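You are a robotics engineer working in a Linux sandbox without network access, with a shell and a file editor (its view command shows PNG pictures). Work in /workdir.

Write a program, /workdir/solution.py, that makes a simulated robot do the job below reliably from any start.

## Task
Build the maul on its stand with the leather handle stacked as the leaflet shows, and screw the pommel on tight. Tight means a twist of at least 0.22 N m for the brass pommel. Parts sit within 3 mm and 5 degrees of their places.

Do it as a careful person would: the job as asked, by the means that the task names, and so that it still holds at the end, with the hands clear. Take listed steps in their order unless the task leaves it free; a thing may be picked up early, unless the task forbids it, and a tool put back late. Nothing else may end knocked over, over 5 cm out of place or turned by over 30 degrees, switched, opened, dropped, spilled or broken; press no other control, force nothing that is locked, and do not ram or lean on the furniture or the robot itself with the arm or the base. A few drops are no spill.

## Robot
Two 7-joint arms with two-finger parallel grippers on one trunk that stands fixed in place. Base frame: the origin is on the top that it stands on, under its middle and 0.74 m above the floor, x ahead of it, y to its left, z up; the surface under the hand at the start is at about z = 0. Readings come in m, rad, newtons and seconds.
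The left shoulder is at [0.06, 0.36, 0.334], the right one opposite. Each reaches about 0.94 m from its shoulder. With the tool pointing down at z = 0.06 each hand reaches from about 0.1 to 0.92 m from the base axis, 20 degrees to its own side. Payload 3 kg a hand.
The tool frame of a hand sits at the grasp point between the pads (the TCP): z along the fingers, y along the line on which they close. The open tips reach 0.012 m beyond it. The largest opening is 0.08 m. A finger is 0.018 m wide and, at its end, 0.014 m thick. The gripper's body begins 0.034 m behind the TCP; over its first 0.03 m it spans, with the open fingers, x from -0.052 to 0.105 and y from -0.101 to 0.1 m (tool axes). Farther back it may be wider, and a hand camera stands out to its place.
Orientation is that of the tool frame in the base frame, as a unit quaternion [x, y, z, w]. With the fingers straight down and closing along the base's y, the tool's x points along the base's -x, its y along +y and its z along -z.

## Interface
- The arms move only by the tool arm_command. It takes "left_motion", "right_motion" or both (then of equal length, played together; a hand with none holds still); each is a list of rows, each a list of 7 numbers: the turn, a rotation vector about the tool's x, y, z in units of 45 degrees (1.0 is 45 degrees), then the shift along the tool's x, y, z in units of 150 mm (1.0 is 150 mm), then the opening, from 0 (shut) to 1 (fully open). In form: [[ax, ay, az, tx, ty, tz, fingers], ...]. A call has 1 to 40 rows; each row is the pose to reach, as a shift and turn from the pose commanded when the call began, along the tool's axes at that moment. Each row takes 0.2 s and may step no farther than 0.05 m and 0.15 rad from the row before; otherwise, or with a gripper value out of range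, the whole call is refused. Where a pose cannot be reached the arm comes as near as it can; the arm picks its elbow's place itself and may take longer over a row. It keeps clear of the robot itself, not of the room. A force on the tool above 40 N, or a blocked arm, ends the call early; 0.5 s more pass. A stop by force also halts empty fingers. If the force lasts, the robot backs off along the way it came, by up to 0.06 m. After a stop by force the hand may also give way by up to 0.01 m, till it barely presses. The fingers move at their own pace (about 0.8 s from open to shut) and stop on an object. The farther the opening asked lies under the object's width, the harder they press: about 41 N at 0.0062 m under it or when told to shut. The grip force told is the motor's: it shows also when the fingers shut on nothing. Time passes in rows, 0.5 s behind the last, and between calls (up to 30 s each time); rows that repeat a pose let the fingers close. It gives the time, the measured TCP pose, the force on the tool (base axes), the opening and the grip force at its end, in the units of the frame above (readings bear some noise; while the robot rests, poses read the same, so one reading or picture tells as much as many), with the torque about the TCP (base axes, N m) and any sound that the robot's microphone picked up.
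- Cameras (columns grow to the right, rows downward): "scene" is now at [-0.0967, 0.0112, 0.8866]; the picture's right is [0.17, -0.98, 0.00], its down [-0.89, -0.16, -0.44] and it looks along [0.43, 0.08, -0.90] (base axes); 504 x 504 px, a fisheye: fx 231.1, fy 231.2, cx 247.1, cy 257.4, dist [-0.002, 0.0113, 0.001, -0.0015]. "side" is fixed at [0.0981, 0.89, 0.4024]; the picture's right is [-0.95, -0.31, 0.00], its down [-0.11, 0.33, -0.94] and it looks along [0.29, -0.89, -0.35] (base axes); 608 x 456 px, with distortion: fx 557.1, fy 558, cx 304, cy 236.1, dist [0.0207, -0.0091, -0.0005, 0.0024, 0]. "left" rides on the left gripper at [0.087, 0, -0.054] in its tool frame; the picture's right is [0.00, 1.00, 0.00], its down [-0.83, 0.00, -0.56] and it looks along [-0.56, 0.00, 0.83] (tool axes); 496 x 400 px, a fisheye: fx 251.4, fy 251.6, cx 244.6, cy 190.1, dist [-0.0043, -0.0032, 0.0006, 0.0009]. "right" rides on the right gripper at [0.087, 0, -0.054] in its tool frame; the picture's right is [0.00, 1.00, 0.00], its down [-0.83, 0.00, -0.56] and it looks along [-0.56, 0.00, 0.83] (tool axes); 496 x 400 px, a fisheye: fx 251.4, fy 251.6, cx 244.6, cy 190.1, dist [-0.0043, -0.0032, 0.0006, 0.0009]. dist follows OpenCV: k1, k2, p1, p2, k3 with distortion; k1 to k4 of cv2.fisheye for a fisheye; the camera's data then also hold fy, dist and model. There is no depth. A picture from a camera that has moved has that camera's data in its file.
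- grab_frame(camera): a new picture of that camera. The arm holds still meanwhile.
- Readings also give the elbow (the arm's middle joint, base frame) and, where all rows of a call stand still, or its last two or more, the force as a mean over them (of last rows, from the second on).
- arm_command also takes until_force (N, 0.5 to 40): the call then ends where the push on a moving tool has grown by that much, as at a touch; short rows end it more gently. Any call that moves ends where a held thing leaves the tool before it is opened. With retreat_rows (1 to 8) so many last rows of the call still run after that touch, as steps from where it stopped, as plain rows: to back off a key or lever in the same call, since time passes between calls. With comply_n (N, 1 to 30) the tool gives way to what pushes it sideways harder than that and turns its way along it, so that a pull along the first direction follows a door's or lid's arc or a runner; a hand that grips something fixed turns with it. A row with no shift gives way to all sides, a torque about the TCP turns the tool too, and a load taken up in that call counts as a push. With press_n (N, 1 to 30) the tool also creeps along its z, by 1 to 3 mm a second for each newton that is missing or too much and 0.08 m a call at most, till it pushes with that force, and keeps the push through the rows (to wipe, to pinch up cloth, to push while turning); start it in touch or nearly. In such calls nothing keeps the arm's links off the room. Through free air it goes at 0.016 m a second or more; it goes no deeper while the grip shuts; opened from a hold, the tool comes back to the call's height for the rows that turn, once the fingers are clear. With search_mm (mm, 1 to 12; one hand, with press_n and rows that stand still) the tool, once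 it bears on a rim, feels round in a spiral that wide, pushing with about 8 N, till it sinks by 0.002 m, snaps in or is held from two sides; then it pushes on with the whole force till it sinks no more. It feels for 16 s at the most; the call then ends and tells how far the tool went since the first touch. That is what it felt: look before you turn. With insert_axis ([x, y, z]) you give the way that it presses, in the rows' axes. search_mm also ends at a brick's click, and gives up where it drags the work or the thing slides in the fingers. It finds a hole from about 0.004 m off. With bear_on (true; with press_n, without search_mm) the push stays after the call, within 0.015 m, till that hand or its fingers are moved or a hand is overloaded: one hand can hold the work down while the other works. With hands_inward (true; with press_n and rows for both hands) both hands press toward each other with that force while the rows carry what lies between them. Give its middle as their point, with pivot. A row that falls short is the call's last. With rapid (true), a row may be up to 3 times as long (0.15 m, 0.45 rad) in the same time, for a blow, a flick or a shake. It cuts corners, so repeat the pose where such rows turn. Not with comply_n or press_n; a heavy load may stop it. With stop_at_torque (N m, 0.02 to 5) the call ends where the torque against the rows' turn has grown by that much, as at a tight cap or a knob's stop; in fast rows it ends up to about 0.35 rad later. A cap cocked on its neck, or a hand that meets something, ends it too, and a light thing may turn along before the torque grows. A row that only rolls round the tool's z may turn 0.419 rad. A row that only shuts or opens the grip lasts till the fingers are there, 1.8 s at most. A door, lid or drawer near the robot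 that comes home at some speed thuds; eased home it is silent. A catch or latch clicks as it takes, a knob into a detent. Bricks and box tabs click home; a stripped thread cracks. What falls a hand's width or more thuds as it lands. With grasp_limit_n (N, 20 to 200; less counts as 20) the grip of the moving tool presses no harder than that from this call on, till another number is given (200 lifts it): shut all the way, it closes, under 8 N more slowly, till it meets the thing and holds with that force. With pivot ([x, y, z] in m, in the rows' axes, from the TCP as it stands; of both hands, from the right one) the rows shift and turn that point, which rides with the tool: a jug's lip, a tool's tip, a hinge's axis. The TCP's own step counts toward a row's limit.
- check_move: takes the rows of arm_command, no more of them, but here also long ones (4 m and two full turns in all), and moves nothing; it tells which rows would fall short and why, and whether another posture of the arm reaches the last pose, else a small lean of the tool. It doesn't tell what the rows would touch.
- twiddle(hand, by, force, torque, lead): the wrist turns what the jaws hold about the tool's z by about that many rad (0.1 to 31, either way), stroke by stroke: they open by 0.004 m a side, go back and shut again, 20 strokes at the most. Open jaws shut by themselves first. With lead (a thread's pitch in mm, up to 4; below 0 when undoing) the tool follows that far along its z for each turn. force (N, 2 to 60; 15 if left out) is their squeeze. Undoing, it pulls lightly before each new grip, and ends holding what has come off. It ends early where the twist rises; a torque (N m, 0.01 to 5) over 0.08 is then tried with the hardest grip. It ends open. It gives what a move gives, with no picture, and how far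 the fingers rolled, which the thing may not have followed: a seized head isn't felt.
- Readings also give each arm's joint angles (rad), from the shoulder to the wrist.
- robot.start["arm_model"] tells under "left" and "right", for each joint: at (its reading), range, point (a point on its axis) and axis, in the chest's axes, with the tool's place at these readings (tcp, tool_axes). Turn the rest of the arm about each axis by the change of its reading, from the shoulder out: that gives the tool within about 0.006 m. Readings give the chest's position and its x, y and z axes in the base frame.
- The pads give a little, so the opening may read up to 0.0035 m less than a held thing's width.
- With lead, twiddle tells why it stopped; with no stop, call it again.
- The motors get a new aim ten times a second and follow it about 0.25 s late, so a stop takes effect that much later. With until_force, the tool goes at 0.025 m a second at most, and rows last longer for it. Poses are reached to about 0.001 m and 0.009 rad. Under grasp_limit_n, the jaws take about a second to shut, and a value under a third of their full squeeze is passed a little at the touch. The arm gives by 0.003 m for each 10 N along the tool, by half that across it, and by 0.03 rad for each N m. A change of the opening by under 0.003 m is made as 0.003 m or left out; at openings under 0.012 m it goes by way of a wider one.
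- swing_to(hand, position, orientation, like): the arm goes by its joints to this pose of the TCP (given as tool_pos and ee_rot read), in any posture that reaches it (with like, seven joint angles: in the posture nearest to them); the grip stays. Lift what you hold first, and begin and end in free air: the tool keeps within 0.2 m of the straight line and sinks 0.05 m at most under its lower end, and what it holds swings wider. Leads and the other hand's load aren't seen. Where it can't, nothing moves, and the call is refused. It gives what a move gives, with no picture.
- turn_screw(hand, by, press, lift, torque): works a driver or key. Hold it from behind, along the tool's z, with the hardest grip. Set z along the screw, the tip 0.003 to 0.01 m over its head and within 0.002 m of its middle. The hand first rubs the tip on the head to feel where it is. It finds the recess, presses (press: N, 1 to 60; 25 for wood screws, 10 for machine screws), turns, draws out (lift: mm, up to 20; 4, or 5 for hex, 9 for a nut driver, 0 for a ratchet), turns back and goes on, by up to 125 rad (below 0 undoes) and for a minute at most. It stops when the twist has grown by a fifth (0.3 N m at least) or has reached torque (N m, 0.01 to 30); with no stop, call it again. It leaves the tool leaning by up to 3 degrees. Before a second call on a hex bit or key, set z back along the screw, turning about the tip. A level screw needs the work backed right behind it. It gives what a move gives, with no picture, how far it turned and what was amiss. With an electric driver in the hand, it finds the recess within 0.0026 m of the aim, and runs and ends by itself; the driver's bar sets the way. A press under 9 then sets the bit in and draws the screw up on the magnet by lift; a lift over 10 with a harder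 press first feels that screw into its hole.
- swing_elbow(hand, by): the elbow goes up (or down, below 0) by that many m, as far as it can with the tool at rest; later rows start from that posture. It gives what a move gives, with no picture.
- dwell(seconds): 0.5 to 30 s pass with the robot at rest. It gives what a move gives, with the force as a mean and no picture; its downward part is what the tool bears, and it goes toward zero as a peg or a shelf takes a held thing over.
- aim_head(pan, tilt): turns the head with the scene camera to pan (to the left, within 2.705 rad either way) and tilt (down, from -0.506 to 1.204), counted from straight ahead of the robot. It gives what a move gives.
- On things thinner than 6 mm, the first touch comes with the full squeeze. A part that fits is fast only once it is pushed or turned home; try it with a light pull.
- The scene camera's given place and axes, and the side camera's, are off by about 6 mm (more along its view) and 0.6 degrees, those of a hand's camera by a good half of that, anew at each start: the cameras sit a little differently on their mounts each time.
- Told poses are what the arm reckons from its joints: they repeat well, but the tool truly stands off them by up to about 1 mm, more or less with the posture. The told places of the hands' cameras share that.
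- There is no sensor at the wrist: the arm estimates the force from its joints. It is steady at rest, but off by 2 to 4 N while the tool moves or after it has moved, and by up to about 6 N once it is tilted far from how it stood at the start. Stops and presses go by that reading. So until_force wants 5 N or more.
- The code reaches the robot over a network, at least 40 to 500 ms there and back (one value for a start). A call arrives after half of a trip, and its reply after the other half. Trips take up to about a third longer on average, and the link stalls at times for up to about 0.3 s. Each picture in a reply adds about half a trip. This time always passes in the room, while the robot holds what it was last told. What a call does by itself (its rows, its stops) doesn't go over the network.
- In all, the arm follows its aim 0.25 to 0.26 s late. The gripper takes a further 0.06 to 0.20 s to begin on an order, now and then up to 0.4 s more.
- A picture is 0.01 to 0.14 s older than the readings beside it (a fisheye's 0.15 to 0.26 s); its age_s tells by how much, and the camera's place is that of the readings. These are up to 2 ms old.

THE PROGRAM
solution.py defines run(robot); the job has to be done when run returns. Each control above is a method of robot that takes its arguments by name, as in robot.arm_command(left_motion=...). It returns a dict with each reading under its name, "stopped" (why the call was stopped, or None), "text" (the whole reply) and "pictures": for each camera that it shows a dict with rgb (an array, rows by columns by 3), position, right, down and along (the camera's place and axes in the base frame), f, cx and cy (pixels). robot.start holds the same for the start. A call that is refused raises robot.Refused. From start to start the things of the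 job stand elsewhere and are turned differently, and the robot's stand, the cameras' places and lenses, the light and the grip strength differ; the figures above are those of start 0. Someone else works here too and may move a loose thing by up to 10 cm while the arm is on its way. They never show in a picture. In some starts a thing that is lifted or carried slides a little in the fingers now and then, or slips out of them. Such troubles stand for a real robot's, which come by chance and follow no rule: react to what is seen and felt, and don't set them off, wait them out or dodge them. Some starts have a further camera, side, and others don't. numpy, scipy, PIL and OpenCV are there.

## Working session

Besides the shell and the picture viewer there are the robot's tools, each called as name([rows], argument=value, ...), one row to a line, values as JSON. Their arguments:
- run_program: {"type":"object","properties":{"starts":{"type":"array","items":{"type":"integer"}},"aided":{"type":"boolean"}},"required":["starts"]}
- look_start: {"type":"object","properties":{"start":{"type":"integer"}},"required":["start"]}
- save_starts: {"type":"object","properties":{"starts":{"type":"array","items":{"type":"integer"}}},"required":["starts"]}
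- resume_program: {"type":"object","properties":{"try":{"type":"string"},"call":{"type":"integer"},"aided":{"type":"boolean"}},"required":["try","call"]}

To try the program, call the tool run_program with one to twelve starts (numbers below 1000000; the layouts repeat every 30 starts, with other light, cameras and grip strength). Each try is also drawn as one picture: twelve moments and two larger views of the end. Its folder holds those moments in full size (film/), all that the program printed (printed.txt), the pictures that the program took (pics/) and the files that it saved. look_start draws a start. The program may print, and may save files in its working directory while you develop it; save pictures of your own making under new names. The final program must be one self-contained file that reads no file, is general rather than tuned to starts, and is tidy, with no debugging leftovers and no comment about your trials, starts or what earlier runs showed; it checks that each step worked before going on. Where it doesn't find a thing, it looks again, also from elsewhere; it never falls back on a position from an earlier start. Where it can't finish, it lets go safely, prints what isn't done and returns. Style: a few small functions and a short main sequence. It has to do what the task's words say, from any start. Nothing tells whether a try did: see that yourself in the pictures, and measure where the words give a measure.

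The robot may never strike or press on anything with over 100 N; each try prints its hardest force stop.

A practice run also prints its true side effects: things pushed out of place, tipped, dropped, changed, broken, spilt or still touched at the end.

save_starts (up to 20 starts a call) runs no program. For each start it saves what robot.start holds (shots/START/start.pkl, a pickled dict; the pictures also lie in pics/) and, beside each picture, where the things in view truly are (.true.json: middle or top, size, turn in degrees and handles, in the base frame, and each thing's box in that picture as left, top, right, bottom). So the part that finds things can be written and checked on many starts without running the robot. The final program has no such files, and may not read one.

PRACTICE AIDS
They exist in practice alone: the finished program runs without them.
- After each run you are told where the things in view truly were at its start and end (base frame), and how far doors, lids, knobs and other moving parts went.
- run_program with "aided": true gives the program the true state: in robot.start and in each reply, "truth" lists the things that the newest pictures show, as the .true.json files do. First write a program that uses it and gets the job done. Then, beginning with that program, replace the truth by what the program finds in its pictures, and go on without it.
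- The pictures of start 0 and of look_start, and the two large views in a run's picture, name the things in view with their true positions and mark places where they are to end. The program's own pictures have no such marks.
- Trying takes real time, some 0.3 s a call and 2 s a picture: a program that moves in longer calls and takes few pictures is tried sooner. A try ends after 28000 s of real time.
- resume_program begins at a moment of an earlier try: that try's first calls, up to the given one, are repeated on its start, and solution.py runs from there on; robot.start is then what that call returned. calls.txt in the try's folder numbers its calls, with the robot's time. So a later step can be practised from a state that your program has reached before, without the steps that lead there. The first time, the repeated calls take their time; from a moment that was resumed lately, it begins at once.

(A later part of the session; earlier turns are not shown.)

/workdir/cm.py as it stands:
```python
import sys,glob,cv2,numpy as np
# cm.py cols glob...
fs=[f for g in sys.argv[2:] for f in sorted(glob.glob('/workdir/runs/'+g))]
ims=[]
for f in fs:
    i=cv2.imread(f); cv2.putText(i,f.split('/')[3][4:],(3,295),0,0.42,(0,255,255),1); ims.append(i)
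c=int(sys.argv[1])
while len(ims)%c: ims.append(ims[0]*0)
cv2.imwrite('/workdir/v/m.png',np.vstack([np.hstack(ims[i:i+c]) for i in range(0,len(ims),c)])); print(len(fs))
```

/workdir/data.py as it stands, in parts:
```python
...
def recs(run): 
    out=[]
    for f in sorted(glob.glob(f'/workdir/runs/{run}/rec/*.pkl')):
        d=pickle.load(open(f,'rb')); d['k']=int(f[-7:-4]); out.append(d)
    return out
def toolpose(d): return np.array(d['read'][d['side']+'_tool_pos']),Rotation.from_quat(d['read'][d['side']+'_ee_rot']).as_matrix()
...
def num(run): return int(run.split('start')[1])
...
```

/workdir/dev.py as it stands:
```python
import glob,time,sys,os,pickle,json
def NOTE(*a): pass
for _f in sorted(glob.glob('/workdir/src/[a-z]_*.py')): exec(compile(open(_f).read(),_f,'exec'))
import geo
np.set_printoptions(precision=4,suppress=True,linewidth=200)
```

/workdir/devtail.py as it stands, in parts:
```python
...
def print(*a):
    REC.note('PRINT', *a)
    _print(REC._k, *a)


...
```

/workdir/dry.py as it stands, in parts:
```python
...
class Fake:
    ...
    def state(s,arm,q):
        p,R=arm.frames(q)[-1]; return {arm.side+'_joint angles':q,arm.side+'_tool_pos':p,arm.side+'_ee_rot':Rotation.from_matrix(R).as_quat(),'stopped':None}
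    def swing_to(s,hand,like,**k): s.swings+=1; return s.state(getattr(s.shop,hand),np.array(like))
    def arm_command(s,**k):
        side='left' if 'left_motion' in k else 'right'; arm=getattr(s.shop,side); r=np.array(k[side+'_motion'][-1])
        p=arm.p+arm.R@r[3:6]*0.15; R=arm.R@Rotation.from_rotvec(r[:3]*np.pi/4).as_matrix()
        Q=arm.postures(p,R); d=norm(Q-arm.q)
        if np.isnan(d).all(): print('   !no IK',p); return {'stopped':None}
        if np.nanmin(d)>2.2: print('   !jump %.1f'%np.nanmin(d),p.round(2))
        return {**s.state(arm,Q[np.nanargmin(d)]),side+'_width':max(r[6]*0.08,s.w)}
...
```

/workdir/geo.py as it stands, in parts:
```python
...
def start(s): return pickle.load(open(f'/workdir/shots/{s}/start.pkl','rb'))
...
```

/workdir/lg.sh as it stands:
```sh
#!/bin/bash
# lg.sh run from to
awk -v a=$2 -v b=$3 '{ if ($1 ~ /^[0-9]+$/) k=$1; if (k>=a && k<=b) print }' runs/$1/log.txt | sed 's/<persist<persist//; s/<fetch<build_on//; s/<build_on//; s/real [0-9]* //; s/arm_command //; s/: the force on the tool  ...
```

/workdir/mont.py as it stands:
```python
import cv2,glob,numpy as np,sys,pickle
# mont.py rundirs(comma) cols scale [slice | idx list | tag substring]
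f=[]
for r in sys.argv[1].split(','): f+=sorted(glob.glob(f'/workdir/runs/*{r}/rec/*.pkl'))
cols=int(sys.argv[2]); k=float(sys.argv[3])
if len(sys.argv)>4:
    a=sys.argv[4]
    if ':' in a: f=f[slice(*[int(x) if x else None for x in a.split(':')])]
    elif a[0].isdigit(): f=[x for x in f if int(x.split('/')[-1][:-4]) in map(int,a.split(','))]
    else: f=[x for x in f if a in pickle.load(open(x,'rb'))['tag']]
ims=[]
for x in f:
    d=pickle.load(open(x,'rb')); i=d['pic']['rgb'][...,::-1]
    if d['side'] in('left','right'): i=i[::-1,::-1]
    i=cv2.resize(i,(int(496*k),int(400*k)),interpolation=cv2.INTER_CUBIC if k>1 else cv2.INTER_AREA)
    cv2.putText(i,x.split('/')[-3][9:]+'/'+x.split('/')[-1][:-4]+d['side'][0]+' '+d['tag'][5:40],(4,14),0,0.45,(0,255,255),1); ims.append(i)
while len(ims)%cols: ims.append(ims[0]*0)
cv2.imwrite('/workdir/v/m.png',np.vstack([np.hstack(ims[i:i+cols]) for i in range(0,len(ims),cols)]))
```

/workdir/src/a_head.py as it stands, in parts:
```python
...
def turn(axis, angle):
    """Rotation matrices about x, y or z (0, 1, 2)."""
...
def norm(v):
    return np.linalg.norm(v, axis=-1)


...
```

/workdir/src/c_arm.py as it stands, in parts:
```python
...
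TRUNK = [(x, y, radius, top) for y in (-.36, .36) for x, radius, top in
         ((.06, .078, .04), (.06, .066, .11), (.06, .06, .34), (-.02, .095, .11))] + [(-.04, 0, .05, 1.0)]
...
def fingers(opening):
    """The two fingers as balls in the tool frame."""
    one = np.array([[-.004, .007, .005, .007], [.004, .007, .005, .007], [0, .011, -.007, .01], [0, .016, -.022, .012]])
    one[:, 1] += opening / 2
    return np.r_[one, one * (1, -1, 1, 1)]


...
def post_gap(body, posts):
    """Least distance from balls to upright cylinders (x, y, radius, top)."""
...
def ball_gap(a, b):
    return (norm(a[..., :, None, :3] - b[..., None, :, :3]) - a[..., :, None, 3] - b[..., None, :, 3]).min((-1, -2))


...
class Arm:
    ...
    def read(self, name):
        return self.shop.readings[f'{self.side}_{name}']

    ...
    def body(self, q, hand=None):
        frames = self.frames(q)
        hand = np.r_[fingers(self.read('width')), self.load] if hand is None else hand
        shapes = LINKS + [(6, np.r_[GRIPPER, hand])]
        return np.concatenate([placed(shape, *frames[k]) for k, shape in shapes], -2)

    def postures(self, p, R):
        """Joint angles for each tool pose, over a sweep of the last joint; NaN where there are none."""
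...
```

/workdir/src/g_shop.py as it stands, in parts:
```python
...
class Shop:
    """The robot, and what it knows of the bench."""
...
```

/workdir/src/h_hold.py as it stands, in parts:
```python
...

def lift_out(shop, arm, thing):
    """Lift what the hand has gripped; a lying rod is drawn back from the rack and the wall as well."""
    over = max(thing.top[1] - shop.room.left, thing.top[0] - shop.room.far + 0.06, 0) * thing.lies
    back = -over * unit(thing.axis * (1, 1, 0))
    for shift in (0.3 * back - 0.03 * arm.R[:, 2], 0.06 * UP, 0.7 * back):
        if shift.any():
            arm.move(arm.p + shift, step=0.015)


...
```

View /workdir/v/m.png

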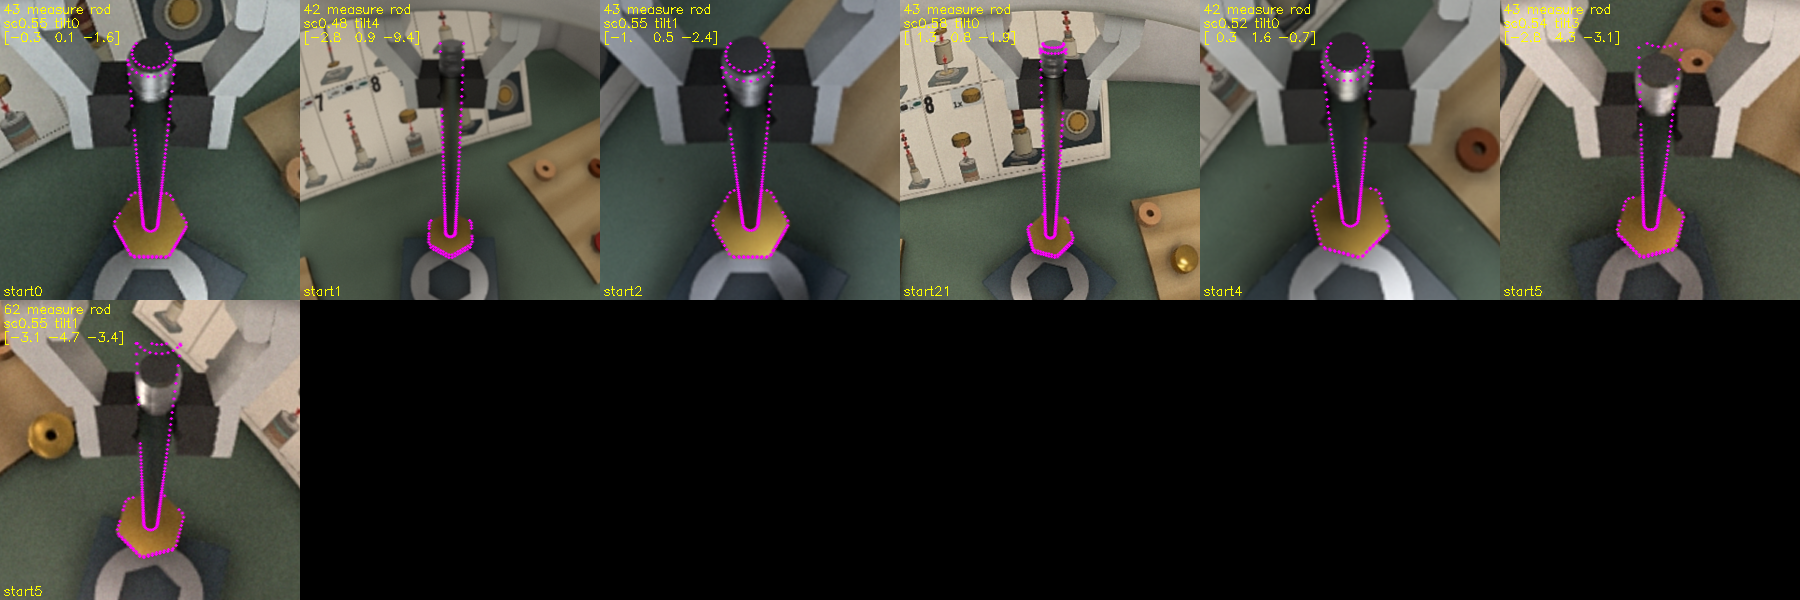

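```bash
cd /workdir; cat > t.py <<'EOF'
from data import *
import re
for run in sorted(glob.glob('runs/019_*')):
    run=os.path.basename(run); R_=recs(run); log=open(f'runs/{run}/log.txt').read().split('\n')
    kinds={int(l.split()[1]):l.split('[')[1].split(' p')[0] for l in log if 'NOTE' in l and ' measure ' in l}
    out=[]
    for d in R_:
        if d['k'] in kinds:
            kind=kinds[d['k']]; p,R=toolpose(d)
            if kind=='pommel': continue
            w=kind.split()[0]
            c=[t for t in d['read']['truth'] if w in t['name']]
            if not c: continue
            t=min(c,key=lambda t:norm(np.array(t['centre'])-p))
            v=R.T@(np.array(t['centre'])-p)*1e3; lean=np.degrees(np.arccos(-R[2,2]))
            if kind=='rod': 
                print(run[9:],d['k'],'rod lean %.0f'%lean,'centre-tcp base',(np.array(t['centre'])-p)*1e3,'tool',v.round(1),'tilt',t['tilt'],t['size'],'F',d['read'][d['side']+'_grasp_force'])
            else: out.append('%s l%.0f t%d %s'%(w[:3],lean,t['tilt'],((np.array(t['centre'])-p)@turn(2,np.arctan2(R[1,0],R[0,0]))*1e3).round().astype(int).tolist()))
    print('   ',' | '.join(out))
EOF
python t.py
```

```text
0 43 rod lean 30 centre-tcp base [  0.4   0.  -86.3] tool [-43.3   0.5  74.7] tilt 0 [0.044, 0.051, 0.207] F 41.2
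    hea l30 t0 [0, 0, -28] | bol l15 t0 [0, 0, -11] | bla l42 t0 [1, 1, -11] | tur l42 t0 [0, 0, -6] | tan l15 t0 [0, 0, -10] | nat l15 t0 [1, 0, -10] | red l30 t0 [1, 1, -6] | tan l15 t0 [2, 0, -10] | red l30 t0 [1, 0, -6] | nat l42 t0 [0, 0, -11]
1 42 rod lean 0 centre-tcp base [  0.5  -0.2 -86.7] tool [-1.   0.2 86.7] tilt 0 [0.044, 0.051, 0.207] F 22.2
1 77 rod lean 15 centre-tcp base [  0.2   0.3 -85.2] tool [-22.1   0.1  82.3] tilt 0 [0.044, 0.051, 0.207] F 22.1
    hea l30 t1 [0, -1, -27] | bol l0 t0 [1, 0, -7] | bla l30 t8 [0, 0, -11] | tur l30 t1 [0, 0, -6] | tan l30 t0 [0, 0, -16] | nat l42 t0 [0, -1, -11] | red l30 t0 [1, 0, -6] | tan l42 t0 [1, 0, -12] | red l30 t0 [1, 0, -7] | nat l15 t0 [0, 1, -10] | tan l15 t1 [1, 0, -15] | tur l42 t1 [1, -1, -6] | bla l15 t0 [-1, 0, -10] | was l42 t0 [0, 0, -7]
16 86 rod lean 42 centre-tcp base [ -0.7   0.5 -84.9] tool [-56.1  -0.3  63.7] tilt 1 [0.044, 0.051, 0.207] F 41.1
    hea l15 t0 [0, 0, -27] | bol l15 t0 [1, 0, -10] | bla l42 t0 [1, 1, -10] | tur l42 t1 [1, 0, -6] | tan l68 t1 [0, 0, -8] | nat l15 t0 [0, 0, -10] | red l30 t0 [1, 0, -6] | tan l30 t0 [0, 0, -10] | red l30 t0 [1, 0, -5] | nat l42 t0 [1, -1, -10]
2 43 rod lean 30 centre-tcp base [ -0.6   0.1 -88.5] tool [-43.5   0.   77.1] tilt 1 [0.044, 0.051, 0.207] F 44.5
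    hea l30 t0 [0, 0, -27] | bol l15 t0 [1, 0, -10] | bla l42 t0 [1, 0, -11] | tur l30 t1 [0, 0, -6] | tan l15 t0 [1, 0, -10] | nat l15 t0 [1, 0, -10] | red l30 t0 [0, 0, -6] | tan l42 t0 [1, 0, -12] | red l30 t1 [0, 0, -6] | nat l42 t0 [1, 0, -10] | tan l15 t0 [-1, 0, -9] | tur l42 t1 [0, 0, -11] | bla l42 t5 [0, 0, -17]
21 43 rod lean 0 centre-tcp base [  1.1  -1.1 -87.7] tool [-1.  -0.6 87.7] tilt 0 [0.044, 0.051, 0.207] F 22.2
    hea l31 t0 [0, 1, -27] | bol l15 t0 [-2, 0, -10] | bla l42 t0 [1, 1, -12] | tur l42 t0 [1, 1, -7] | tan l30 t0 [0, 1, -10] | nat l0 t0 [2, 0, -8] | red l30 t0 [1, -1, -6] | tan l42 t0 [2, -1, -11] | red l30 t0 [2, 0, -6] | nat l68 t2 [1, 1, -9] | tan l30 t2 [1, 0, -13] | tur l30 t0 [1, 0, -7] | bla l68 t1 [2, 0, -6] | was l42 t1 [1, -1, -7]
3 59 rod lean 30 centre-tcp base [ -1.2   0.2 -86.3] tool [-43.4  -1.4  74.6] tilt 0 [0.044, 0.051, 0.207] F 38.1
    hea l30 t0 [1, 1, -28] | bol l30 t0 [0, -1, -13] | bla l0 t1 [0, 0, -8] | tur l30 t0 [-1, 0, -6] | tan l15 t1 [0, 0, -10] | nat l42 t0 [-1, -1, -10] | red l42 t0 [0, 0, -6] | tan l42 t0 [-1, 0, -11] | red l30 t1 [-2, 0, -7] | nat l15 t0 [-1, 0, -11] | tan l15 t0 [1, 0, -10] | tur l42 t0 [1, 0, -6] | bla l15 t0 [2, 1, -9] | was l42 t0 [-1, 0, -7]
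4 42 rod lean 30 centre-tcp base [  0.    0.9 -85.9] tool [-42.1   0.9  74.9] tilt 0 [0.044, 0.051, 0.207] F 26.0
    hea l30 t0 [0, 0, -29] | bol l15 t0 [-1, 0, -11] | bla l42 t0 [-1, -1, -11] | tur l42 t1 [-1, -1, -7] | tan l42 t1 [0, -1, -11] | nat l15 t0 [1, 0, -10] | red l30 t1 [1, 0, -7] | tan l31 t13 [0, 0, -13] | red l30 t0 [2, 0, -7] | nat l0 t2 [-1, -1, -9] | tan l30 t0 [1, 0, -11] | tur l30 t1 [1, -1, -6] | bla l42 t0 [1, 0, -11] | was l42 t1 [2, -1, -8]
5 43 rod lean 30 centre-tcp base [ -0.5  -0.5 -86. ] tool [-43.5  -0.4  74.2] tilt 0 [0.044, 0.051, 0.207] F 40.3
5 62 rod lean 27 centre-tcp base [  3.1   3.3 -86.1] tool [-43.1   0.2  74.7] tilt 4 [0.044, 0.051, 0.207] F 40.1
5 111 rod lean 15 centre-tcp base [ -2.2  -0.9 -86.6] tool [-24.4  -0.4  83.1] tilt 0 [0.044, 0.051, 0.207] F 40.4
5 129 rod lean 11 centre-tcp base [  4.2   4.3 -85.8] tool [-22.3   1.   83.1] tilt 3 [0.044, 0.051, 0.207] F 39.7
5 177 rod lean 15 centre-tcp base [  1.   -0.9 -85.3] tool [-23.    0.9  82.2] tilt 0 [0.044, 0.051, 0.207] F 39.7
    hea l15 t0 [-1, 0, -28] | bol l1 t1 [0, 0, -8] | bla l42 t0 [0, 0, -11] | tur l42 t0 [1, 0, -7]
```

```bash
cd /workdir; cat > st.py <<'EOF'
import sys,glob,re,numpy as np
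# stats of measure / seen errors and lowering attempts
for f in sorted(glob.glob('/workdir/runs/%s*/log.txt'%sys.argv[1])):
    L=open(f).read().split('\n'); out=[]; cur=None
    for l in L:
        if 'NOTE' not in l: continue
        w=l.split()
        th=re.findall(r'\[([a-z ]+) p\[.*?\] tilt([\d.]+) sc([\d.]+)(?: err\[(.*?)\])?\]',l)
        if w[2]=='measure':
            e=[np.array(t[3].split(),float) if t[3] else np.full(3,np.nan) for t in th]
            rel=np.hypot(*(e[0]-e[1])[:2])
            cur=[w[1],th[0][0][:3],'rel%.1f z%.1f t%s sc%s/%s'%(rel,e[0][2],th[0][1],th[0][2],th[1][2]),0,rel>1.9 or abs(e[0][2])>2.4 or float(th[0][2])<.42 or float(th[1][2])<.42]; out.append(cur)
        if w[2]=='lowered': cur[3]+=1
        if w[2]=='seen':
            e=np.array(th[0][3].split(),float) if th[0][3] else np.zeros(3)
            if abs(e).max()>2 or float(th[0][2])<0.42: out.append([w[1],'SEEN '+th[0][0],'%s t%s sc%s'%(e,th[0][1],th[0][2]),1,True])
    print(f.split('/')[3],len(out))
    for o in out:
        if o[3]!=1 or o[4]: print('    ',*o[:4])
EOF
python st.py 019; grep -h "NOTE.* top " runs/019*/log.txt | awk '{ $1=""; $2=""; print }' | sort | awk '{k=$2; c[k]++; if (c[k]<=40) print}' | awk '{n=NF; printf "%s %.0f %.0f %s | ", $2, $(n-2), $(n-1), $n} END {print ""}'
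```

```text
019_start0 11
019_start1 19
     35 SEEN rod [ 0.1 -0.6 -0.9] t0.2 sc0.39 1
     42 rod rel3.2 z-9.4 t3.8 sc0.48/0.71 0
     122 SEEN black disc [-0.4 -0.1 -0.1] t25.8 sc0.40 1
     221 tan rel1.9 z0.2 t0.7 sc0.55/0.62 1
     276 tan rel2.5 z1.3 t0.3 sc0.54/0.51 1
     293 tur rel0.7 z0.9 t0.2 sc0.41/0.56 1
019_start16 14
     38 SEEN rod [ 21.2  -2.8 -39. ] t88.9 sc0.43 1
     120 bol rel2.0 z-0.9 t0.4 sc0.66/0.64 1
     166 SEEN tan disc [-0.9  0.9 -2.6] t21.1 sc0.65 1
     286 SEEN natural disc [ 34.8 -89.1  -8.5] t24.3 sc0.42 1
019_start2 18
     61 hea rel2.1 z-0.3 t0.4 sc0.72/0.65 1
     97 bla rel2.5 z1.6 t1.3 sc0.59/0.68 1
     115 tur rel2.4 z2.2 t0.1 sc0.49/0.64 1
     132 tan rel3.6 z1.7 t0.4 sc0.57/0.58 1
     151 nat rel2.5 z1.2 t0.6 sc0.54/0.57 1
     168 red rel3.0 z3.3 t9.0 sc0.58/0.61 1
     187 tan rel2.0 z0.9 t0.5 sc0.54/0.58 1
     206 red rel2.1 z1.5 t0.2 sc0.57/0.69 1
     242 tan rel2.9 z0.5 t0.8 sc0.56/0.57 1
     287 SEEN washer [0.9 0.9 0.6] t0.1 sc0.00 1
     306 SEEN washer [ 0.3  1.9 -1.4] t0.1 sc0.00 1
     325 SEEN washer [0.9 1.2 1.2] t0.1 sc0.00 1
     344 SEEN washer [0.2 1.8 0.9] t0.1 sc0.00 1
019_start21 17
     35 SEEN rod [ 1.   0.2 -2.1] t0.5 sc0.49 1
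     152 nat rel2.5 z-0.3 t0.2 sc0.37/0.54 1
     245 tan rel2.0 z1.2 t0.9 sc0.59/0.60 1
     319 pom relnan znan t2.6 sc0.55/0.52 2
019_start3 17
     35 SEEN rod [14.5 -0.8 -1.5] t94.0 sc0.43 1
     93 bol rel5.2 z6.9 t10.5 sc0.39/0.65 1
     131 bla rel2.1 z0.8 t0.6 sc0.65/0.58 1
     165 tan rel2.4 z0.5 t1.4 sc0.61/0.59 1
     220 tan rel2.3 z0.6 t0.7 sc0.64/0.60 1
     330 bla rel2.3 z0.7 t1.0 sc0.57/0.56 1
019_start4 18
     59 hea rel3.2 z-0.9 t0.2 sc0.65/0.66 1
     69 SEEN bolster [ 6.6 35.4 -0.1] t0.1 sc0.37 1
     100 bol rel2.5 z-1.2 t0.6 sc0.53/0.56 1
     117 bla rel2.5 z1.3 t1.6 sc0.60/0.71 1
     135 tur rel2.4 z0.2 t0.6 sc0.44/0.60 1
     171 nat rel1.8 z-0.1 t0.4 sc0.35/0.55 1
     199 SEEN tan disc [-0.8  3.8  2.9] t18.5 sc0.55 1
     206 tan rel1.8 z0.2 t4.2 sc0.40/0.70 1
     225 red rel2.2 z0.4 t1.4 sc0.60/0.66 1
     263 tan rel2.0 z1.1 t1.0 sc0.57/0.66 1
019_start5 10
     43 rod rel7.2 z-3.1 t3.3 sc0.54/0.73 7
     62 rod rel5.7 z-3.4 t0.6 sc0.55/0.75 7
     111 rod rel5.1 z-6.0 t3.8 sc0.58/0.74 7
     129 rod rel3.6 z-5.6 t0.7 sc0.53/0.74 7
     215 bol rel2.7 z-1.0 t0.3 sc0.56/0.60 1
     234 bla rel3.4 z3.4 t4.0 sc0.58/0.66 1
     252 tur rel2.0 z0.3 t1.4 sc0.52/0.57 1
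     284 SEEN tan disc [  1.1 -53.    0.5] t0.0 sc0.48 1
black 0 49 black | black 0 51 black | black 0 50 black | black 0 41 black | black 1 46 black | black 1 50 black | black 1 52 black | black 1 55 black | black 1 46 black | black 1 46 black | black 12 58 black | black 2 36 black | black 3 54 black | bolster 0 306 brass | bolster 0 284 brass | bolster 0 282 brass | bolster 0 271 brass | bolster 0 268 brass | bolster 0 290 brass | bolster 1 201 brass | bolster 2 191 brass | head 0 42 white | head 0 41 white | head 0 41 white | head 0 44 white | head 0 41 white | head 1 41 white | head 1 41 white | head 1 40 white | natural 0 10 natural | natural 0 33 natural | natural 0 10 natural | natural 0 31 natural | natural 0 9 natural | natural 1 8 natural | natural 1 29 natural | natural 2 8 natural | natural 2 33 natural | natural 2 29 natural | natural 2 31 natural | natural 2 14 natural | natural 3 15 natural | natural 4 34 wood | pommel 0 407 brass | pommel 0 386 brass | pommel 0 426 brass | pommel 0 416 brass | red 0 25 red | red 0 438 red | red 0 346 red | red 0 20 red | red 1 25 red | red 1 22 red | red 1 37 red | red 1 25 red | red 1 325 red | red 1 25 red | red 1 471 red | red 2 279 red | red 3 242 red | red 4 568 red | rod 0 220 brass | rod 0 227 brass | rod 0 226 brass | rod 0 234 brass | rod 0 246 brass | rod 0 239 brass | rod 0 211 brass | rod 0 245 brass | tan 0 165 tan | tan 0 152 tan | tan 1 23 tan | tan 1 22 tan | tan 1 128 tan | tan 1 137 tan | tan 1 51 tan | tan 1 114 tan | tan 1 192 tan | tan 2 17 tan | tan 2 50 tan | tan 2 145 tan | tan 10 283 tan | tan 2 146 tan | tan 3 206 tan | tan 3 17 tan | tan 3 95 tan | tan 4 173 tan | tan 5 79 tan | turquoise 0 214 turquoise | turquoise 0 210 turquoise | turquoise 0 191 turquoise | turquoise 0 159 turquoise | turquoise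 0 153 turquoise | turquoise 0 151 turquoise | turquoise 0 152 turquoise | turquoise 0 142 turquoise | turquoise 1 148 turquoise | turquoise 1 182 turquoise | turquoise 1 216 turquoise | turquoise 1 182 turquoise | turquoise 1 125 turquoise | washer 0 28 steel | washer 0 27 steel | washer 0 36 steel | washer 0 25 steel | 
```

```bash
cd /workdir; python cm.py 6 '019_start16/crops/038_seen*' '019_start3/crops/035_seen*' '019_start2/crops/287_seen*' '019_start2/crops/306_seen*' '019_start16/crops/286_seen*' '019_start4/crops/069_seen*' '019_start5/crops/284_seen*' '019_start3/crops/093_measure_00*' '019_start4/crops/171_measure_00*' '019_start21/crops/152_measure_00*' '019_start2/crops/168_measure_00*'; cp v/m.png v/a.png; python mont.py 019_start2 2 1.4 285,287
```

```text
18
```

View /workdir/v/a.png

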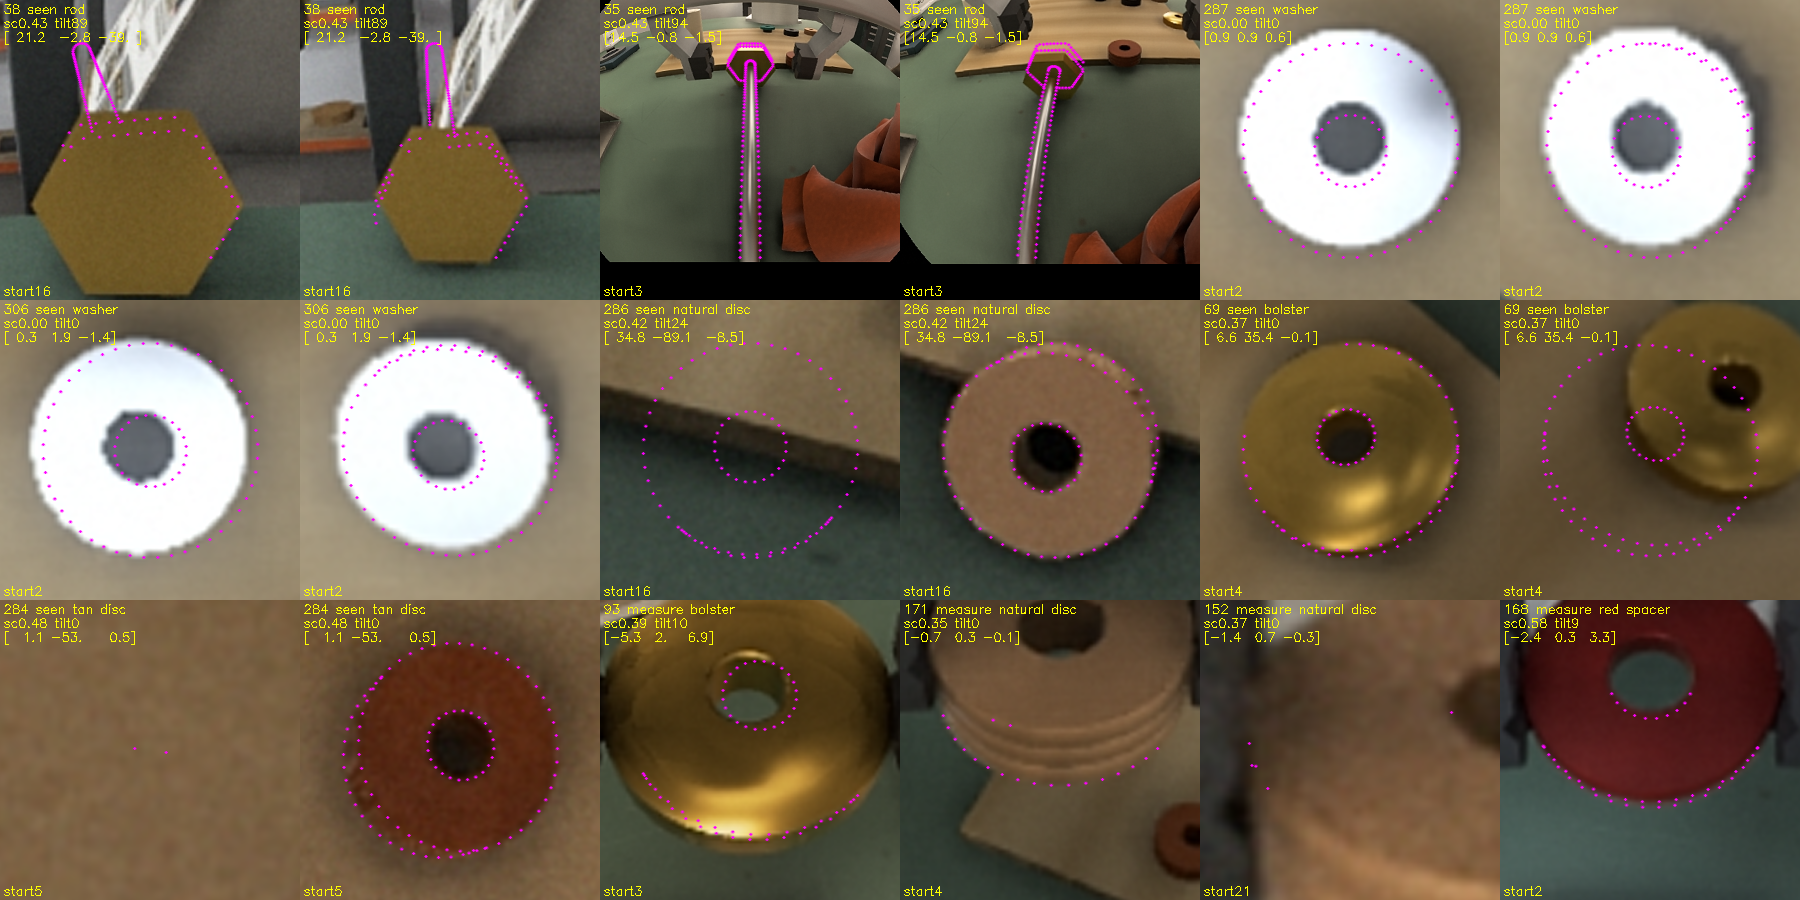

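View /workdir/v/m.png

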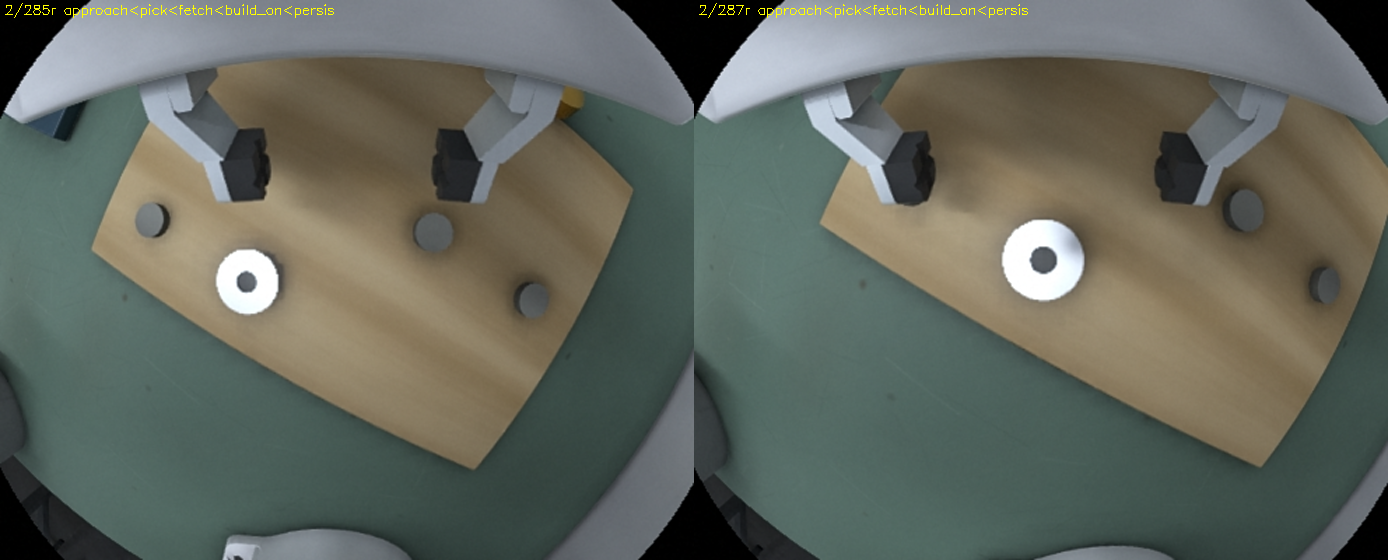

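```bash
cd /workdir; head -c 1500 runs/019_start0/calls.txt | head -8 | cut -c1-300; cat > t.py <<'EOF'
from data import *
import re
from dry import Fake
for run in sorted(glob.glob('runs/019_*')):
    run=os.path.basename(run); R_={d['k']:d for d in recs(run)}; log=open(f'runs/{run}/log.txt').read().split('\n')
    S=Shop(Fake(geo.start(num(run)%30))); last=None; ok=[]
    for l in log:
        w=l.split()
        if not w or not w[0].isdigit(): continue
        if w[1]=='PIC': last=R_[int(w[0])]; continue
        if last is None or 'arm_command' not in l or 'pick' not in l or 'lift_out' in l: continue
        p=np.array(eval(re.search(r'\[.*?\]',l).group())); _,R=toolpose(last); side=last['side']; arm=getattr(S,side)
        q0=np.array(last['read'][side+'_joint angles']); Q=arm.postures(p,R); d=norm(Q-q0)
        if np.isnan(d).all(): continue
        q=Q[np.nanargmin(d)]; b=arm.body(q,fingers(0.05))
        g=np.array([post_gap(b[i:i+1],TRUNK) for i in range(len(b))]); g[:6]=1
        own=ball_gap(b[:6],b[11:])
        if 'out of reach' in l: print(run[9:],w[0],side,p,'yaw %.0f lean %.0f'%(np.degrees(np.arctan2(-R[1,0],-R[0,0])),np.degrees(np.arccos(-R[2,2]))),'gap %.3f'%g.min(),'ball',g.argmin(),b[g.argmin()].round(3),'own %.3f'%own,l[l.index('(row'):][:70])
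        else: ok.append((round(g.min(),3),int(g.argmin()),side[0],round(own,3),p.round(2).tolist()))
    print('   ok:',sorted(ok)[:3], min(o[3] for o in ok))
EOF
python t.py
```

```text
1 1.8 s swing_to
2 3.1 s swing_to
3 3.4 s grab_frame
4 5.0 s swing_to
5 5.3 s grab_frame
6 7.8 s swing_to
7 8.1 s grab_frame
8 10.8 s swing_to
0 185 left [ 0.184  -0.2364  0.0743] yaw 0 lean 15 gap 0.055 ball 35 [ 0.115 -0.237  0.151  0.02 ] own 0.233 (row 3: the arm would meet the other arm; short by 0.02 m and 0.0 rad)
0 207 left [ 0.1851 -0.2341  0.074 ] yaw -0 lean 15 gap 0.058 ball 35 [ 0.115 -0.234  0.151  0.02 ] own 0.226 (row 3: the arm would meet the other arm; short by 0.021 m and 0.0 rad
0 279 left [ 0.1852 -0.2349  0.0743] yaw 0 lean 15 gap 0.056 ball 35 [ 0.116 -0.235  0.151  0.02 ] own 0.226 (row 3: the arm would meet the other arm; short by 0.021 m and 0.0 rad
0 299 left [ 0.1844 -0.2363  0.0741] yaw -0 lean 15 gap 0.055 ball 35 [ 0.115 -0.236  0.15   0.02 ] own 0.226 (row 3: the arm would meet the other arm; short by 0.02 m and 0.0 rad)
0 321 left [ 0.1818 -0.2552  0.0453] yaw -15 lean 30 gap 0.040 ball 26 [ 0.185 -0.344  0.091  0.02 ] own 0.243 (row 1: the arm would meet the robot's body; short by 0.005 m and 0.0 
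0 342 left [ 0.1832 -0.2343  0.073 ] yaw 15 lean 15 gap 0.041 ball 35 [ 0.116 -0.252  0.149  0.02 ] own 0.229 (row 3: the arm would meet the robot's body; short by 0.018 m and 0.0 
   ok: [(np.float64(0.04), 26, 'l', np.float64(0.243), [0.18, -0.26, 0.05]), (np.float64(0.047), 26, 'l', np.float64(0.243), [0.19, -0.26, 0.06]), (np.float64(0.084), 35, 'l', np.float64(0.102), [0.25, 0.35, 0.03])] 0.102
   ok: [(np.float64(0.051), 35, 'l', np.float64(0.244), [0.21, -0.24, 0.07]), (np.float64(0.051), 35, 'l', np.float64(0.245), [0.21, -0.24, 0.02]), (np.float64(0.051), 35, 'l', np.float64(0.245), [0.21, -0.24, 0.02])] 0.107
16 222 left [ 0.1317 -0.2137  0.0687] yaw 15 lean 15 gap 0.041 ball 26 [ 0.166 -0.292  0.119  0.02 ] own 0.217 (row 3: the arm would meet the robot's body; short by 0.009 m and 0.0 
16 329 left [ 0.1312 -0.2149  0.0681] yaw 15 lean 15 gap 0.039 ball 26 [ 0.166 -0.294  0.118  0.02 ] own 0.217 (row 3: the arm would meet the robot's body; short by 0.008 m and 0.0 
16 349 left [ 0.1329 -0.2166  0.0671] yaw 15 lean 15 gap 0.040 ball 26 [ 0.168 -0.295  0.117  0.02 ] own 0.218 (row 3: the arm would meet the robot's body; short by 0.007 m and 0.0 
16 373 left [ 0.1256 -0.2089  0.0438] yaw 60 lean 30 gap 0.038 ball 35 [ 0.101 -0.25   0.136  0.02 ] own 0.187 (row 1: the arm would meet the robot's body; short by 0.004 m and 0.0 
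16 400 left [ 0.1232 -0.2212  0.0251] yaw 15 lean 30 gap 0.038 ball 26 [ 0.171 -0.296  0.07   0.02 ] own 0.210 (row 6: the arm would meet the robot's body; short by 0.005 m and 0.0 
   ok: [(np.float64(0.035), 25, 'r', np.float64(0.163), [0.14, 0.07, 0.06]), (np.float64(0.036), 12, 'r', np.float64(0.194), [0.16, 0.09, 0.06]), (np.float64(0.037), 12, 'r', np.float64(0.192), [0.17, 0.08, 0.04])] 0.089
   ok: [(np.float64(0.076), 35, 'r', np.float64(0.15), [0.17, -0.21, 0.02]), (np.float64(0.076), 35, 'r', np.float64(0.151), [0.17, -0.21, 0.02]), (np.float64(0.093), 35, 'l', np.float64(0.146), [0.26, 0.42, 0.03])] 0.14
   ok: [(np.float64(0.038), 35, 'r', np.float64(0.112), [0.21, -0.34, 0.02]), (np.float64(0.038), 35, 'r', np.float64(0.112), [0.21, -0.34, 0.02]), (np.float64(0.063), 35, 'r', np.float64(0.117), [0.23, -0.34, 0.04])] 0.112
3 103 left [ 0.1659 -0.1932  0.0711] yaw -15 lean 15 gap 0.041 ball 26 [ 0.157 -0.279  0.121  0.02 ] own 0.225 (row 3: the arm would meet the robot's body; short by 0.013 m and 0.0 
3 301 left [ 0.1654 -0.1936  0.0711] yaw -15 lean 15 gap 0.041 ball 26 [ 0.156 -0.279  0.121  0.02 ] own 0.225 (row 3: the arm would meet the robot's body; short by 0.013 m and 0.0 
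   ok: [(np.float64(0.048), 25, 'r', np.float64(0.241), [0.28, 0.36, 0.02]), (np.float64(0.048), 25, 'r', np.float64(0.241), [0.28, 0.36, 0.02]), (np.float64(0.05), 25, 'r', np.float64(0.241), [0.28, 0.36, 0.05])] 0.111
   ok: [(np.float64(0.051), 35, 'l', np.float64(0.244), [0.2, -0.24, 0.02]), (np.float64(0.051), 35, 'l', np.float64(0.244), [0.2, -0.24, 0.02]), (np.float64(0.06), 35, 'l', np.float64(0.242), [0.21, -0.24, 0.07])] 0.133
5 309 left [ 0.2605 -0.3395  0.0602] yaw -60 lean 0 gap 0.042 ball 21 [ 0.196 -0.377  0.136  0.033] own 0.262 (row 3: the arm would meet the robot's body; short by 0.007 m and 0.08
   ok: [(np.float64(0.042), 21, 'l', np.float64(0.261), [0.26, -0.34, 0.07]), (np.float64(0.061), 15, 'l', np.float64(0.154), [0.19, 0.01, 0.24]), (np.float64(0.061), 35, 'l', np.float64(0.245), [0.26, -0.28, 0.03])] 0.109
```

```bash
cd /workdir; ./lg.sh 019_start5 255 266 330; ./lg.sh 019_start1 262 266; ./lg.sh 019_start3 33 60 200
```

```text
255 t=430.6 left move<put_on [0.354, 0.065, 0.1997] w 0.0312 F [1.2, 0.1, -1.7] {'until_force': 6} 
   NOTE 255 lowered turquoise spacer [  0.557  -0.356 190.452] [ 1.2  0.1 -1.7]
256 t=431.9 left grip [0.354, 0.065, 0.1997] w 0.0532 F [1.0, 0.2, -1.6]  
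257 t=433.5 left move<reach [0.3538, 0.0658, 0.2749] w 0.0532 F [-0.2, -2.0, -3.2]  
258 PIC left look
   NOTE 258 top turquoise spacer 0.29755202 150.80522 turquoise
STEP 258 build_on tan disc
259 t=438.1 swing_to left swing<take_up<approach<pick [0.2493, 0.4103, 0.1351] w 0.0532 F [2.1, 1.6, 0.5]  
260 t=439.8 swing_to left swing<take_up<approach<pick [0.2184, 0.5228, 0.08] w 0.0532 F [2.5, 0.9, 0.5]  
261 PIC left look<approach<pick
262 t=441.5 left move<reach<approach<pick [0.1758, 0.5578, 0.0518] w 0.0732 F [1.2, -1.3, 1.0]  
263 PIC left look<approach<pick
   NOTE 263 seen tan disc [tan disc p[0.2153 0.526  0.0087] tilt26.8 sc0.57 err[ 1.4 -2.  -2. ]] [tan disc p[0.2147 0.525  0.0102] tilt25.1 sc0.92 err[ 1.7 -1.5 -3.5]]
PRINT the left arm cannot get there; trying again
264 t=445.1 left move<raise_hands<let_go [0.1773, 0.557, 0.2843] w 0.0732 F [1.3, 1.3, -0.9]  
PRINT no free way for the left arm; trying again
265 t=454.1 swing_to left swing<raise_hands<let_go [0.239, 0.4217, 0.3149] w 0.0732 F [-0.5, 1.1, 0.0]  
266 t=456.6 swing_to left swing<raise_hands<let_go [0.4304, 0.3235, 0.4239] w 0.0732 F [0.6, 0.2, -2.7]  
262 PIC right look
   NOTE 262 top natural disc 2.1418724 29.241213 natural
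STEP 262 build_on tan disc
263 t=442.7 swing_to right swing<take_up<approach<pick [0.4304, -0.3242, 0.4237] w 0.0528 F [-0.3, -2.2, -1.7]  
264 t=446.0 swing_to left swing<take_up<approach<pick [0.2581, 0.4898, 0.1693] w 0.0535 F [0.6, 0.7, 0.7]  
265 swing_to swing<take_up<approach<pick REFUSED it found no way there; nothing moved
PRINT it found no way there; nothing moved
265 t=448.5 swing_to left swing<take_up<approach<pick [0.3284, 0.502, 0.1013] w 0.0535 F [-0.3, 0.8, -0.3]  
266 PIC left look<approach<pick
33 PIC left look<approach<pick
34 t=88.7 left move<reach<approach<pick [0.554, 0.2611, 0.0645] w 0.0502 F [0.5, 0.2, -0.8]  
35 PIC left look<approach<pick
   NOTE 35 seen rod [rod p[0.4634 0.264  0.0228] tilt94.0 sc0.43 err[14.5 -0.8 -1.5]] [rod p[0.4771 0.2648 0.0223] tilt95.3 sc0.71 err[ 1.  -1.8  1.3]]
36 t=92.0 left move<reach<pick [0.5366, 0.2604, 0.049] w 0.0239 F [2.3, 0.6, -0.9]  
37 t=94.6 left move<reach<pick [0.5334, 0.2605, 0.0169] w 0.0239 F [1.0, 0.2, 0.7] {'until_force': 8} 
38 t=95.9 left grip<pick [0.5334, 0.2605, 0.017] w 0.0091 F [-0.4, 1.2, -0.8]  
39 t=97.6 left move<lift_out<pick [0.5369, 0.2602, 0.0467] w 0.0091 F [1.2, 0.3, -2.2]  
40 t=99.5 left move<lift_out<pick [0.5369, 0.261, 0.1069] w 0.0091 F [-1.8, -0.8, -3.3]  
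41 t=103.4 swing_to left swing<take_up<set_down [0.4831, 0.1025, 0.2142] w 0.0091 F [0.0, -2.2, -2.9]  
42 t=105.9 swing_to left swing<take_up<set_down [0.4401, 0.0558, 0.1303] w 0.0091 F [1.3, 0.2, -1.5]  
43 t=107.4 left move<reach<set_down [0.4385, 0.0573, 0.0905] w 0.0091 F [0.7, 0.5, -1.8]  
44 t=111.5 left move<set_down [0.4401, 0.0569, 0.0621] w 0.0091 F [0.0, -1.2, -1.4] {'until_force': 6} 
45 t=113.1 left grip<set_down [0.4401, 0.0568, 0.0621] w 0.0399 F [-0.2, -0.1, 0.1]  
46 t=115.0 left move<set_down [0.4402, 0.0071, 0.095] w 0.0399 F [0.6, -0.5, 1.4]  
47 t=117.4 swing_to left swing<take_up<approach<pick [0.4574, 0.041, 0.2381] w 0.0399 F [0.5, -0.5, -0.5]  
48 t=119.0 swing_to left swing<take_up<approach<pick [0.452, 0.0925, 0.2619] w 0.0399 F [1.5, 0.5, -1.9]  
49 PIC left look<approach<pick
50 t=121.4 left move<reach<approach<pick [0.4574, 0.0382, 0.2322] w 0.0502 F [1.3, 0.0, -1.5]  
51 PIC left look<approach<pick
   NOTE 51 seen rod [rod p[0.4394 0.0563 0.001 ] tilt0.4 sc0.65 err[-1.  -1.5 -0.5]] [rod p[0.44  0.056 0.   ] tilt0.0 sc0.71 err[-1.  -1.   0.5]]
52 t=124.6 left move<reach<pick [0.4523, 0.0473, 0.2161] w 0.0239 F [1.5, -1.0, -0.9]  
53 t=127.1 left move<reach<pick [0.4406, 0.0558, 0.1897] w 0.0239 F [0.1, -0.4, -0.9] {'until_force': 8} 
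54 t=129.1 left grip<pick [0.4403, 0.0562, 0.1902] w 0.0095 F [0.2, -0.6, -0.1]  
55 t=130.9 left move<lift_out<pick [0.4505, 0.0454, 0.2171] w 0.0095 F [-0.1, -0.1, -3.5]  
56 t=133.0 left move<lift_out<pick [0.4509, 0.0461, 0.2772] w 0.0095 F [-1.0, -0.4, -3.9]  
57 t=134.7 swing_to left swing<take_up<present<put_on [0.4149, -0.0088, 0.2851] w 0.0095 F [0.4, 0.7, -3.1]  
58 t=137.0 swing_to left swing<take_up<present<put_on [0.2802, -0.1162, 0.2293] w 0.0095 F [1.3, 1.1, -1.7]  
59 PIC left look<measure<put_on
   NOTE 59 measure left [rod p[ 0.2794 -0.1161  0.04  ] tilt0.3 sc0.54 err[-1.   0.2 -0.5]] [stand p[ 0.2978 -0.0675  0.    ] tilt0.0 sc0.78 err[-0.8 -0.5  0.5]]
60 t=140.2 left move<reach<put_on [0.2972, -0.067, 0.2295] w 0.0095 F [0.4, -0.7, -1.6]  
```

```bash
cd /workdir; cat runs/018_start0/solution.py | cut -c1-240; sed -n 1,14p runs/018_start0/log.txt | cut -c1-200
```

```text
import sys; sys.path.insert(0,'/workdir')
from aid import *
def run(robot):
    robot=Rec(robot,60,500); S=Shop(robot); S.setup(0)
    a=S.right; a.opening=0.0
    ok=a.move(a.p-0.025*UP,until_force=6,step=0.004); print(ok,a.p,a.q)
    def roll(angle,step,dz=0,**kw):
        n=int(np.ceil(abs(angle)/step)); rows=[[0,0,angle*k/n/(np.pi/4),0,0,dz*k/n/0.15,a.opening/0.08] for k in range(1,n+1)]
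        q=a.q[6]; r=S.call('arm_command',right_motion=rows,**kw); print('roll %.2f'%(a.q[6]-q),a.p,a.read('ft_torque'),a.read('contact_force'),r['stopped'],r['time'])
        return r['stopped']
    for k,room in enumerate((1.5,4.6,4.6,4.6,1.7)):
        roll(room,0.4,dz=room*0.0015/2/np.pi)
        if k<4: a.grip(0.046); roll(-4.6,0.41); a.grip(0.0)
    for k in range(19):
        roll(0.15,0.05); print([l for l in S.last['text'].split('\n') if 'sound' in l or 'hear' in l or 'crack' in l],a.read('grasp_force'))
        if abs(a.read('ft_torque')[2])>1.3: break
    a.grip(0.06); a.look()
1 t=413.0 real 5 arm_command right move [0.3522, 0.0104, 0.233] w 0.0349 F [-1.9, 0.0, -1.0] {'until_force': 6} stopped in row 6 (right hand): the force on the tool changed by as much as was asked; th
2 t=414.6 real 12 arm_command right roll [0.3516, 0.0089, 0.2327] w 0.0349 F [-2.3, -2.9, -2.2]  
3 t=415.7 real 17 arm_command right grip [0.3514, 0.0093, 0.2327] w 0.0459 F [-2.4, -1.5, -1.9]  
4 t=418.9 real 19 arm_command right roll [0.3513, 0.0094, 0.2322] w 0.0459 F [-0.8, -1.5, 0.0]  
5 t=420.7 real 31 arm_command right grip [0.3516, 0.0095, 0.2323] w 0.0353 F [-1.5, -1.3, -0.1]  
6 t=424.0 real 58 arm_command right roll [0.3514, 0.0093, 0.2312] w 0.0353 F [-1.3, -0.3, 0.0]  
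7 t=425.1 real 63 arm_command right grip [0.3514, 0.0092, 0.2312] w 0.0463 F [-0.1, -0.2, -0.4]  
8 t=428.3 real 65 arm_command right roll [0.3514, 0.0097, 0.2316] w 0.0463 F [-0.9, 0.1, -0.1]  
9 t=429.9 real 76 arm_command right grip [0.3515, 0.0095, 0.2316] w 0.0356 F [-0.8, -1.1, -0.8]  
10 t=433.0 real 102 arm_command right roll [0.3515, 0.009, 0.2304] w 0.0356 F [-1.5, -1.4, 0.8]  
11 t=434.1 real 107 arm_command right grip [0.3514, 0.009, 0.2304] w 0.0456 F [-1.1, -1.5, 1.0]  
12 t=437.3 real 110 arm_command right roll [0.3514, 0.0102, 0.2304] w 0.0456 F [-1.5, -0.8, -0.8]  
13 t=438.9 real 118 arm_command right grip [0.3517, 0.01, 0.2304] w 0.0356 F [-1.5, -1.0, -0.8]  
14 t=442.1 real 159 arm_command right roll [0.3511, 0.0093, 0.2292] w 0.0356 F [-1.1, -0.4, -0.4]  
```

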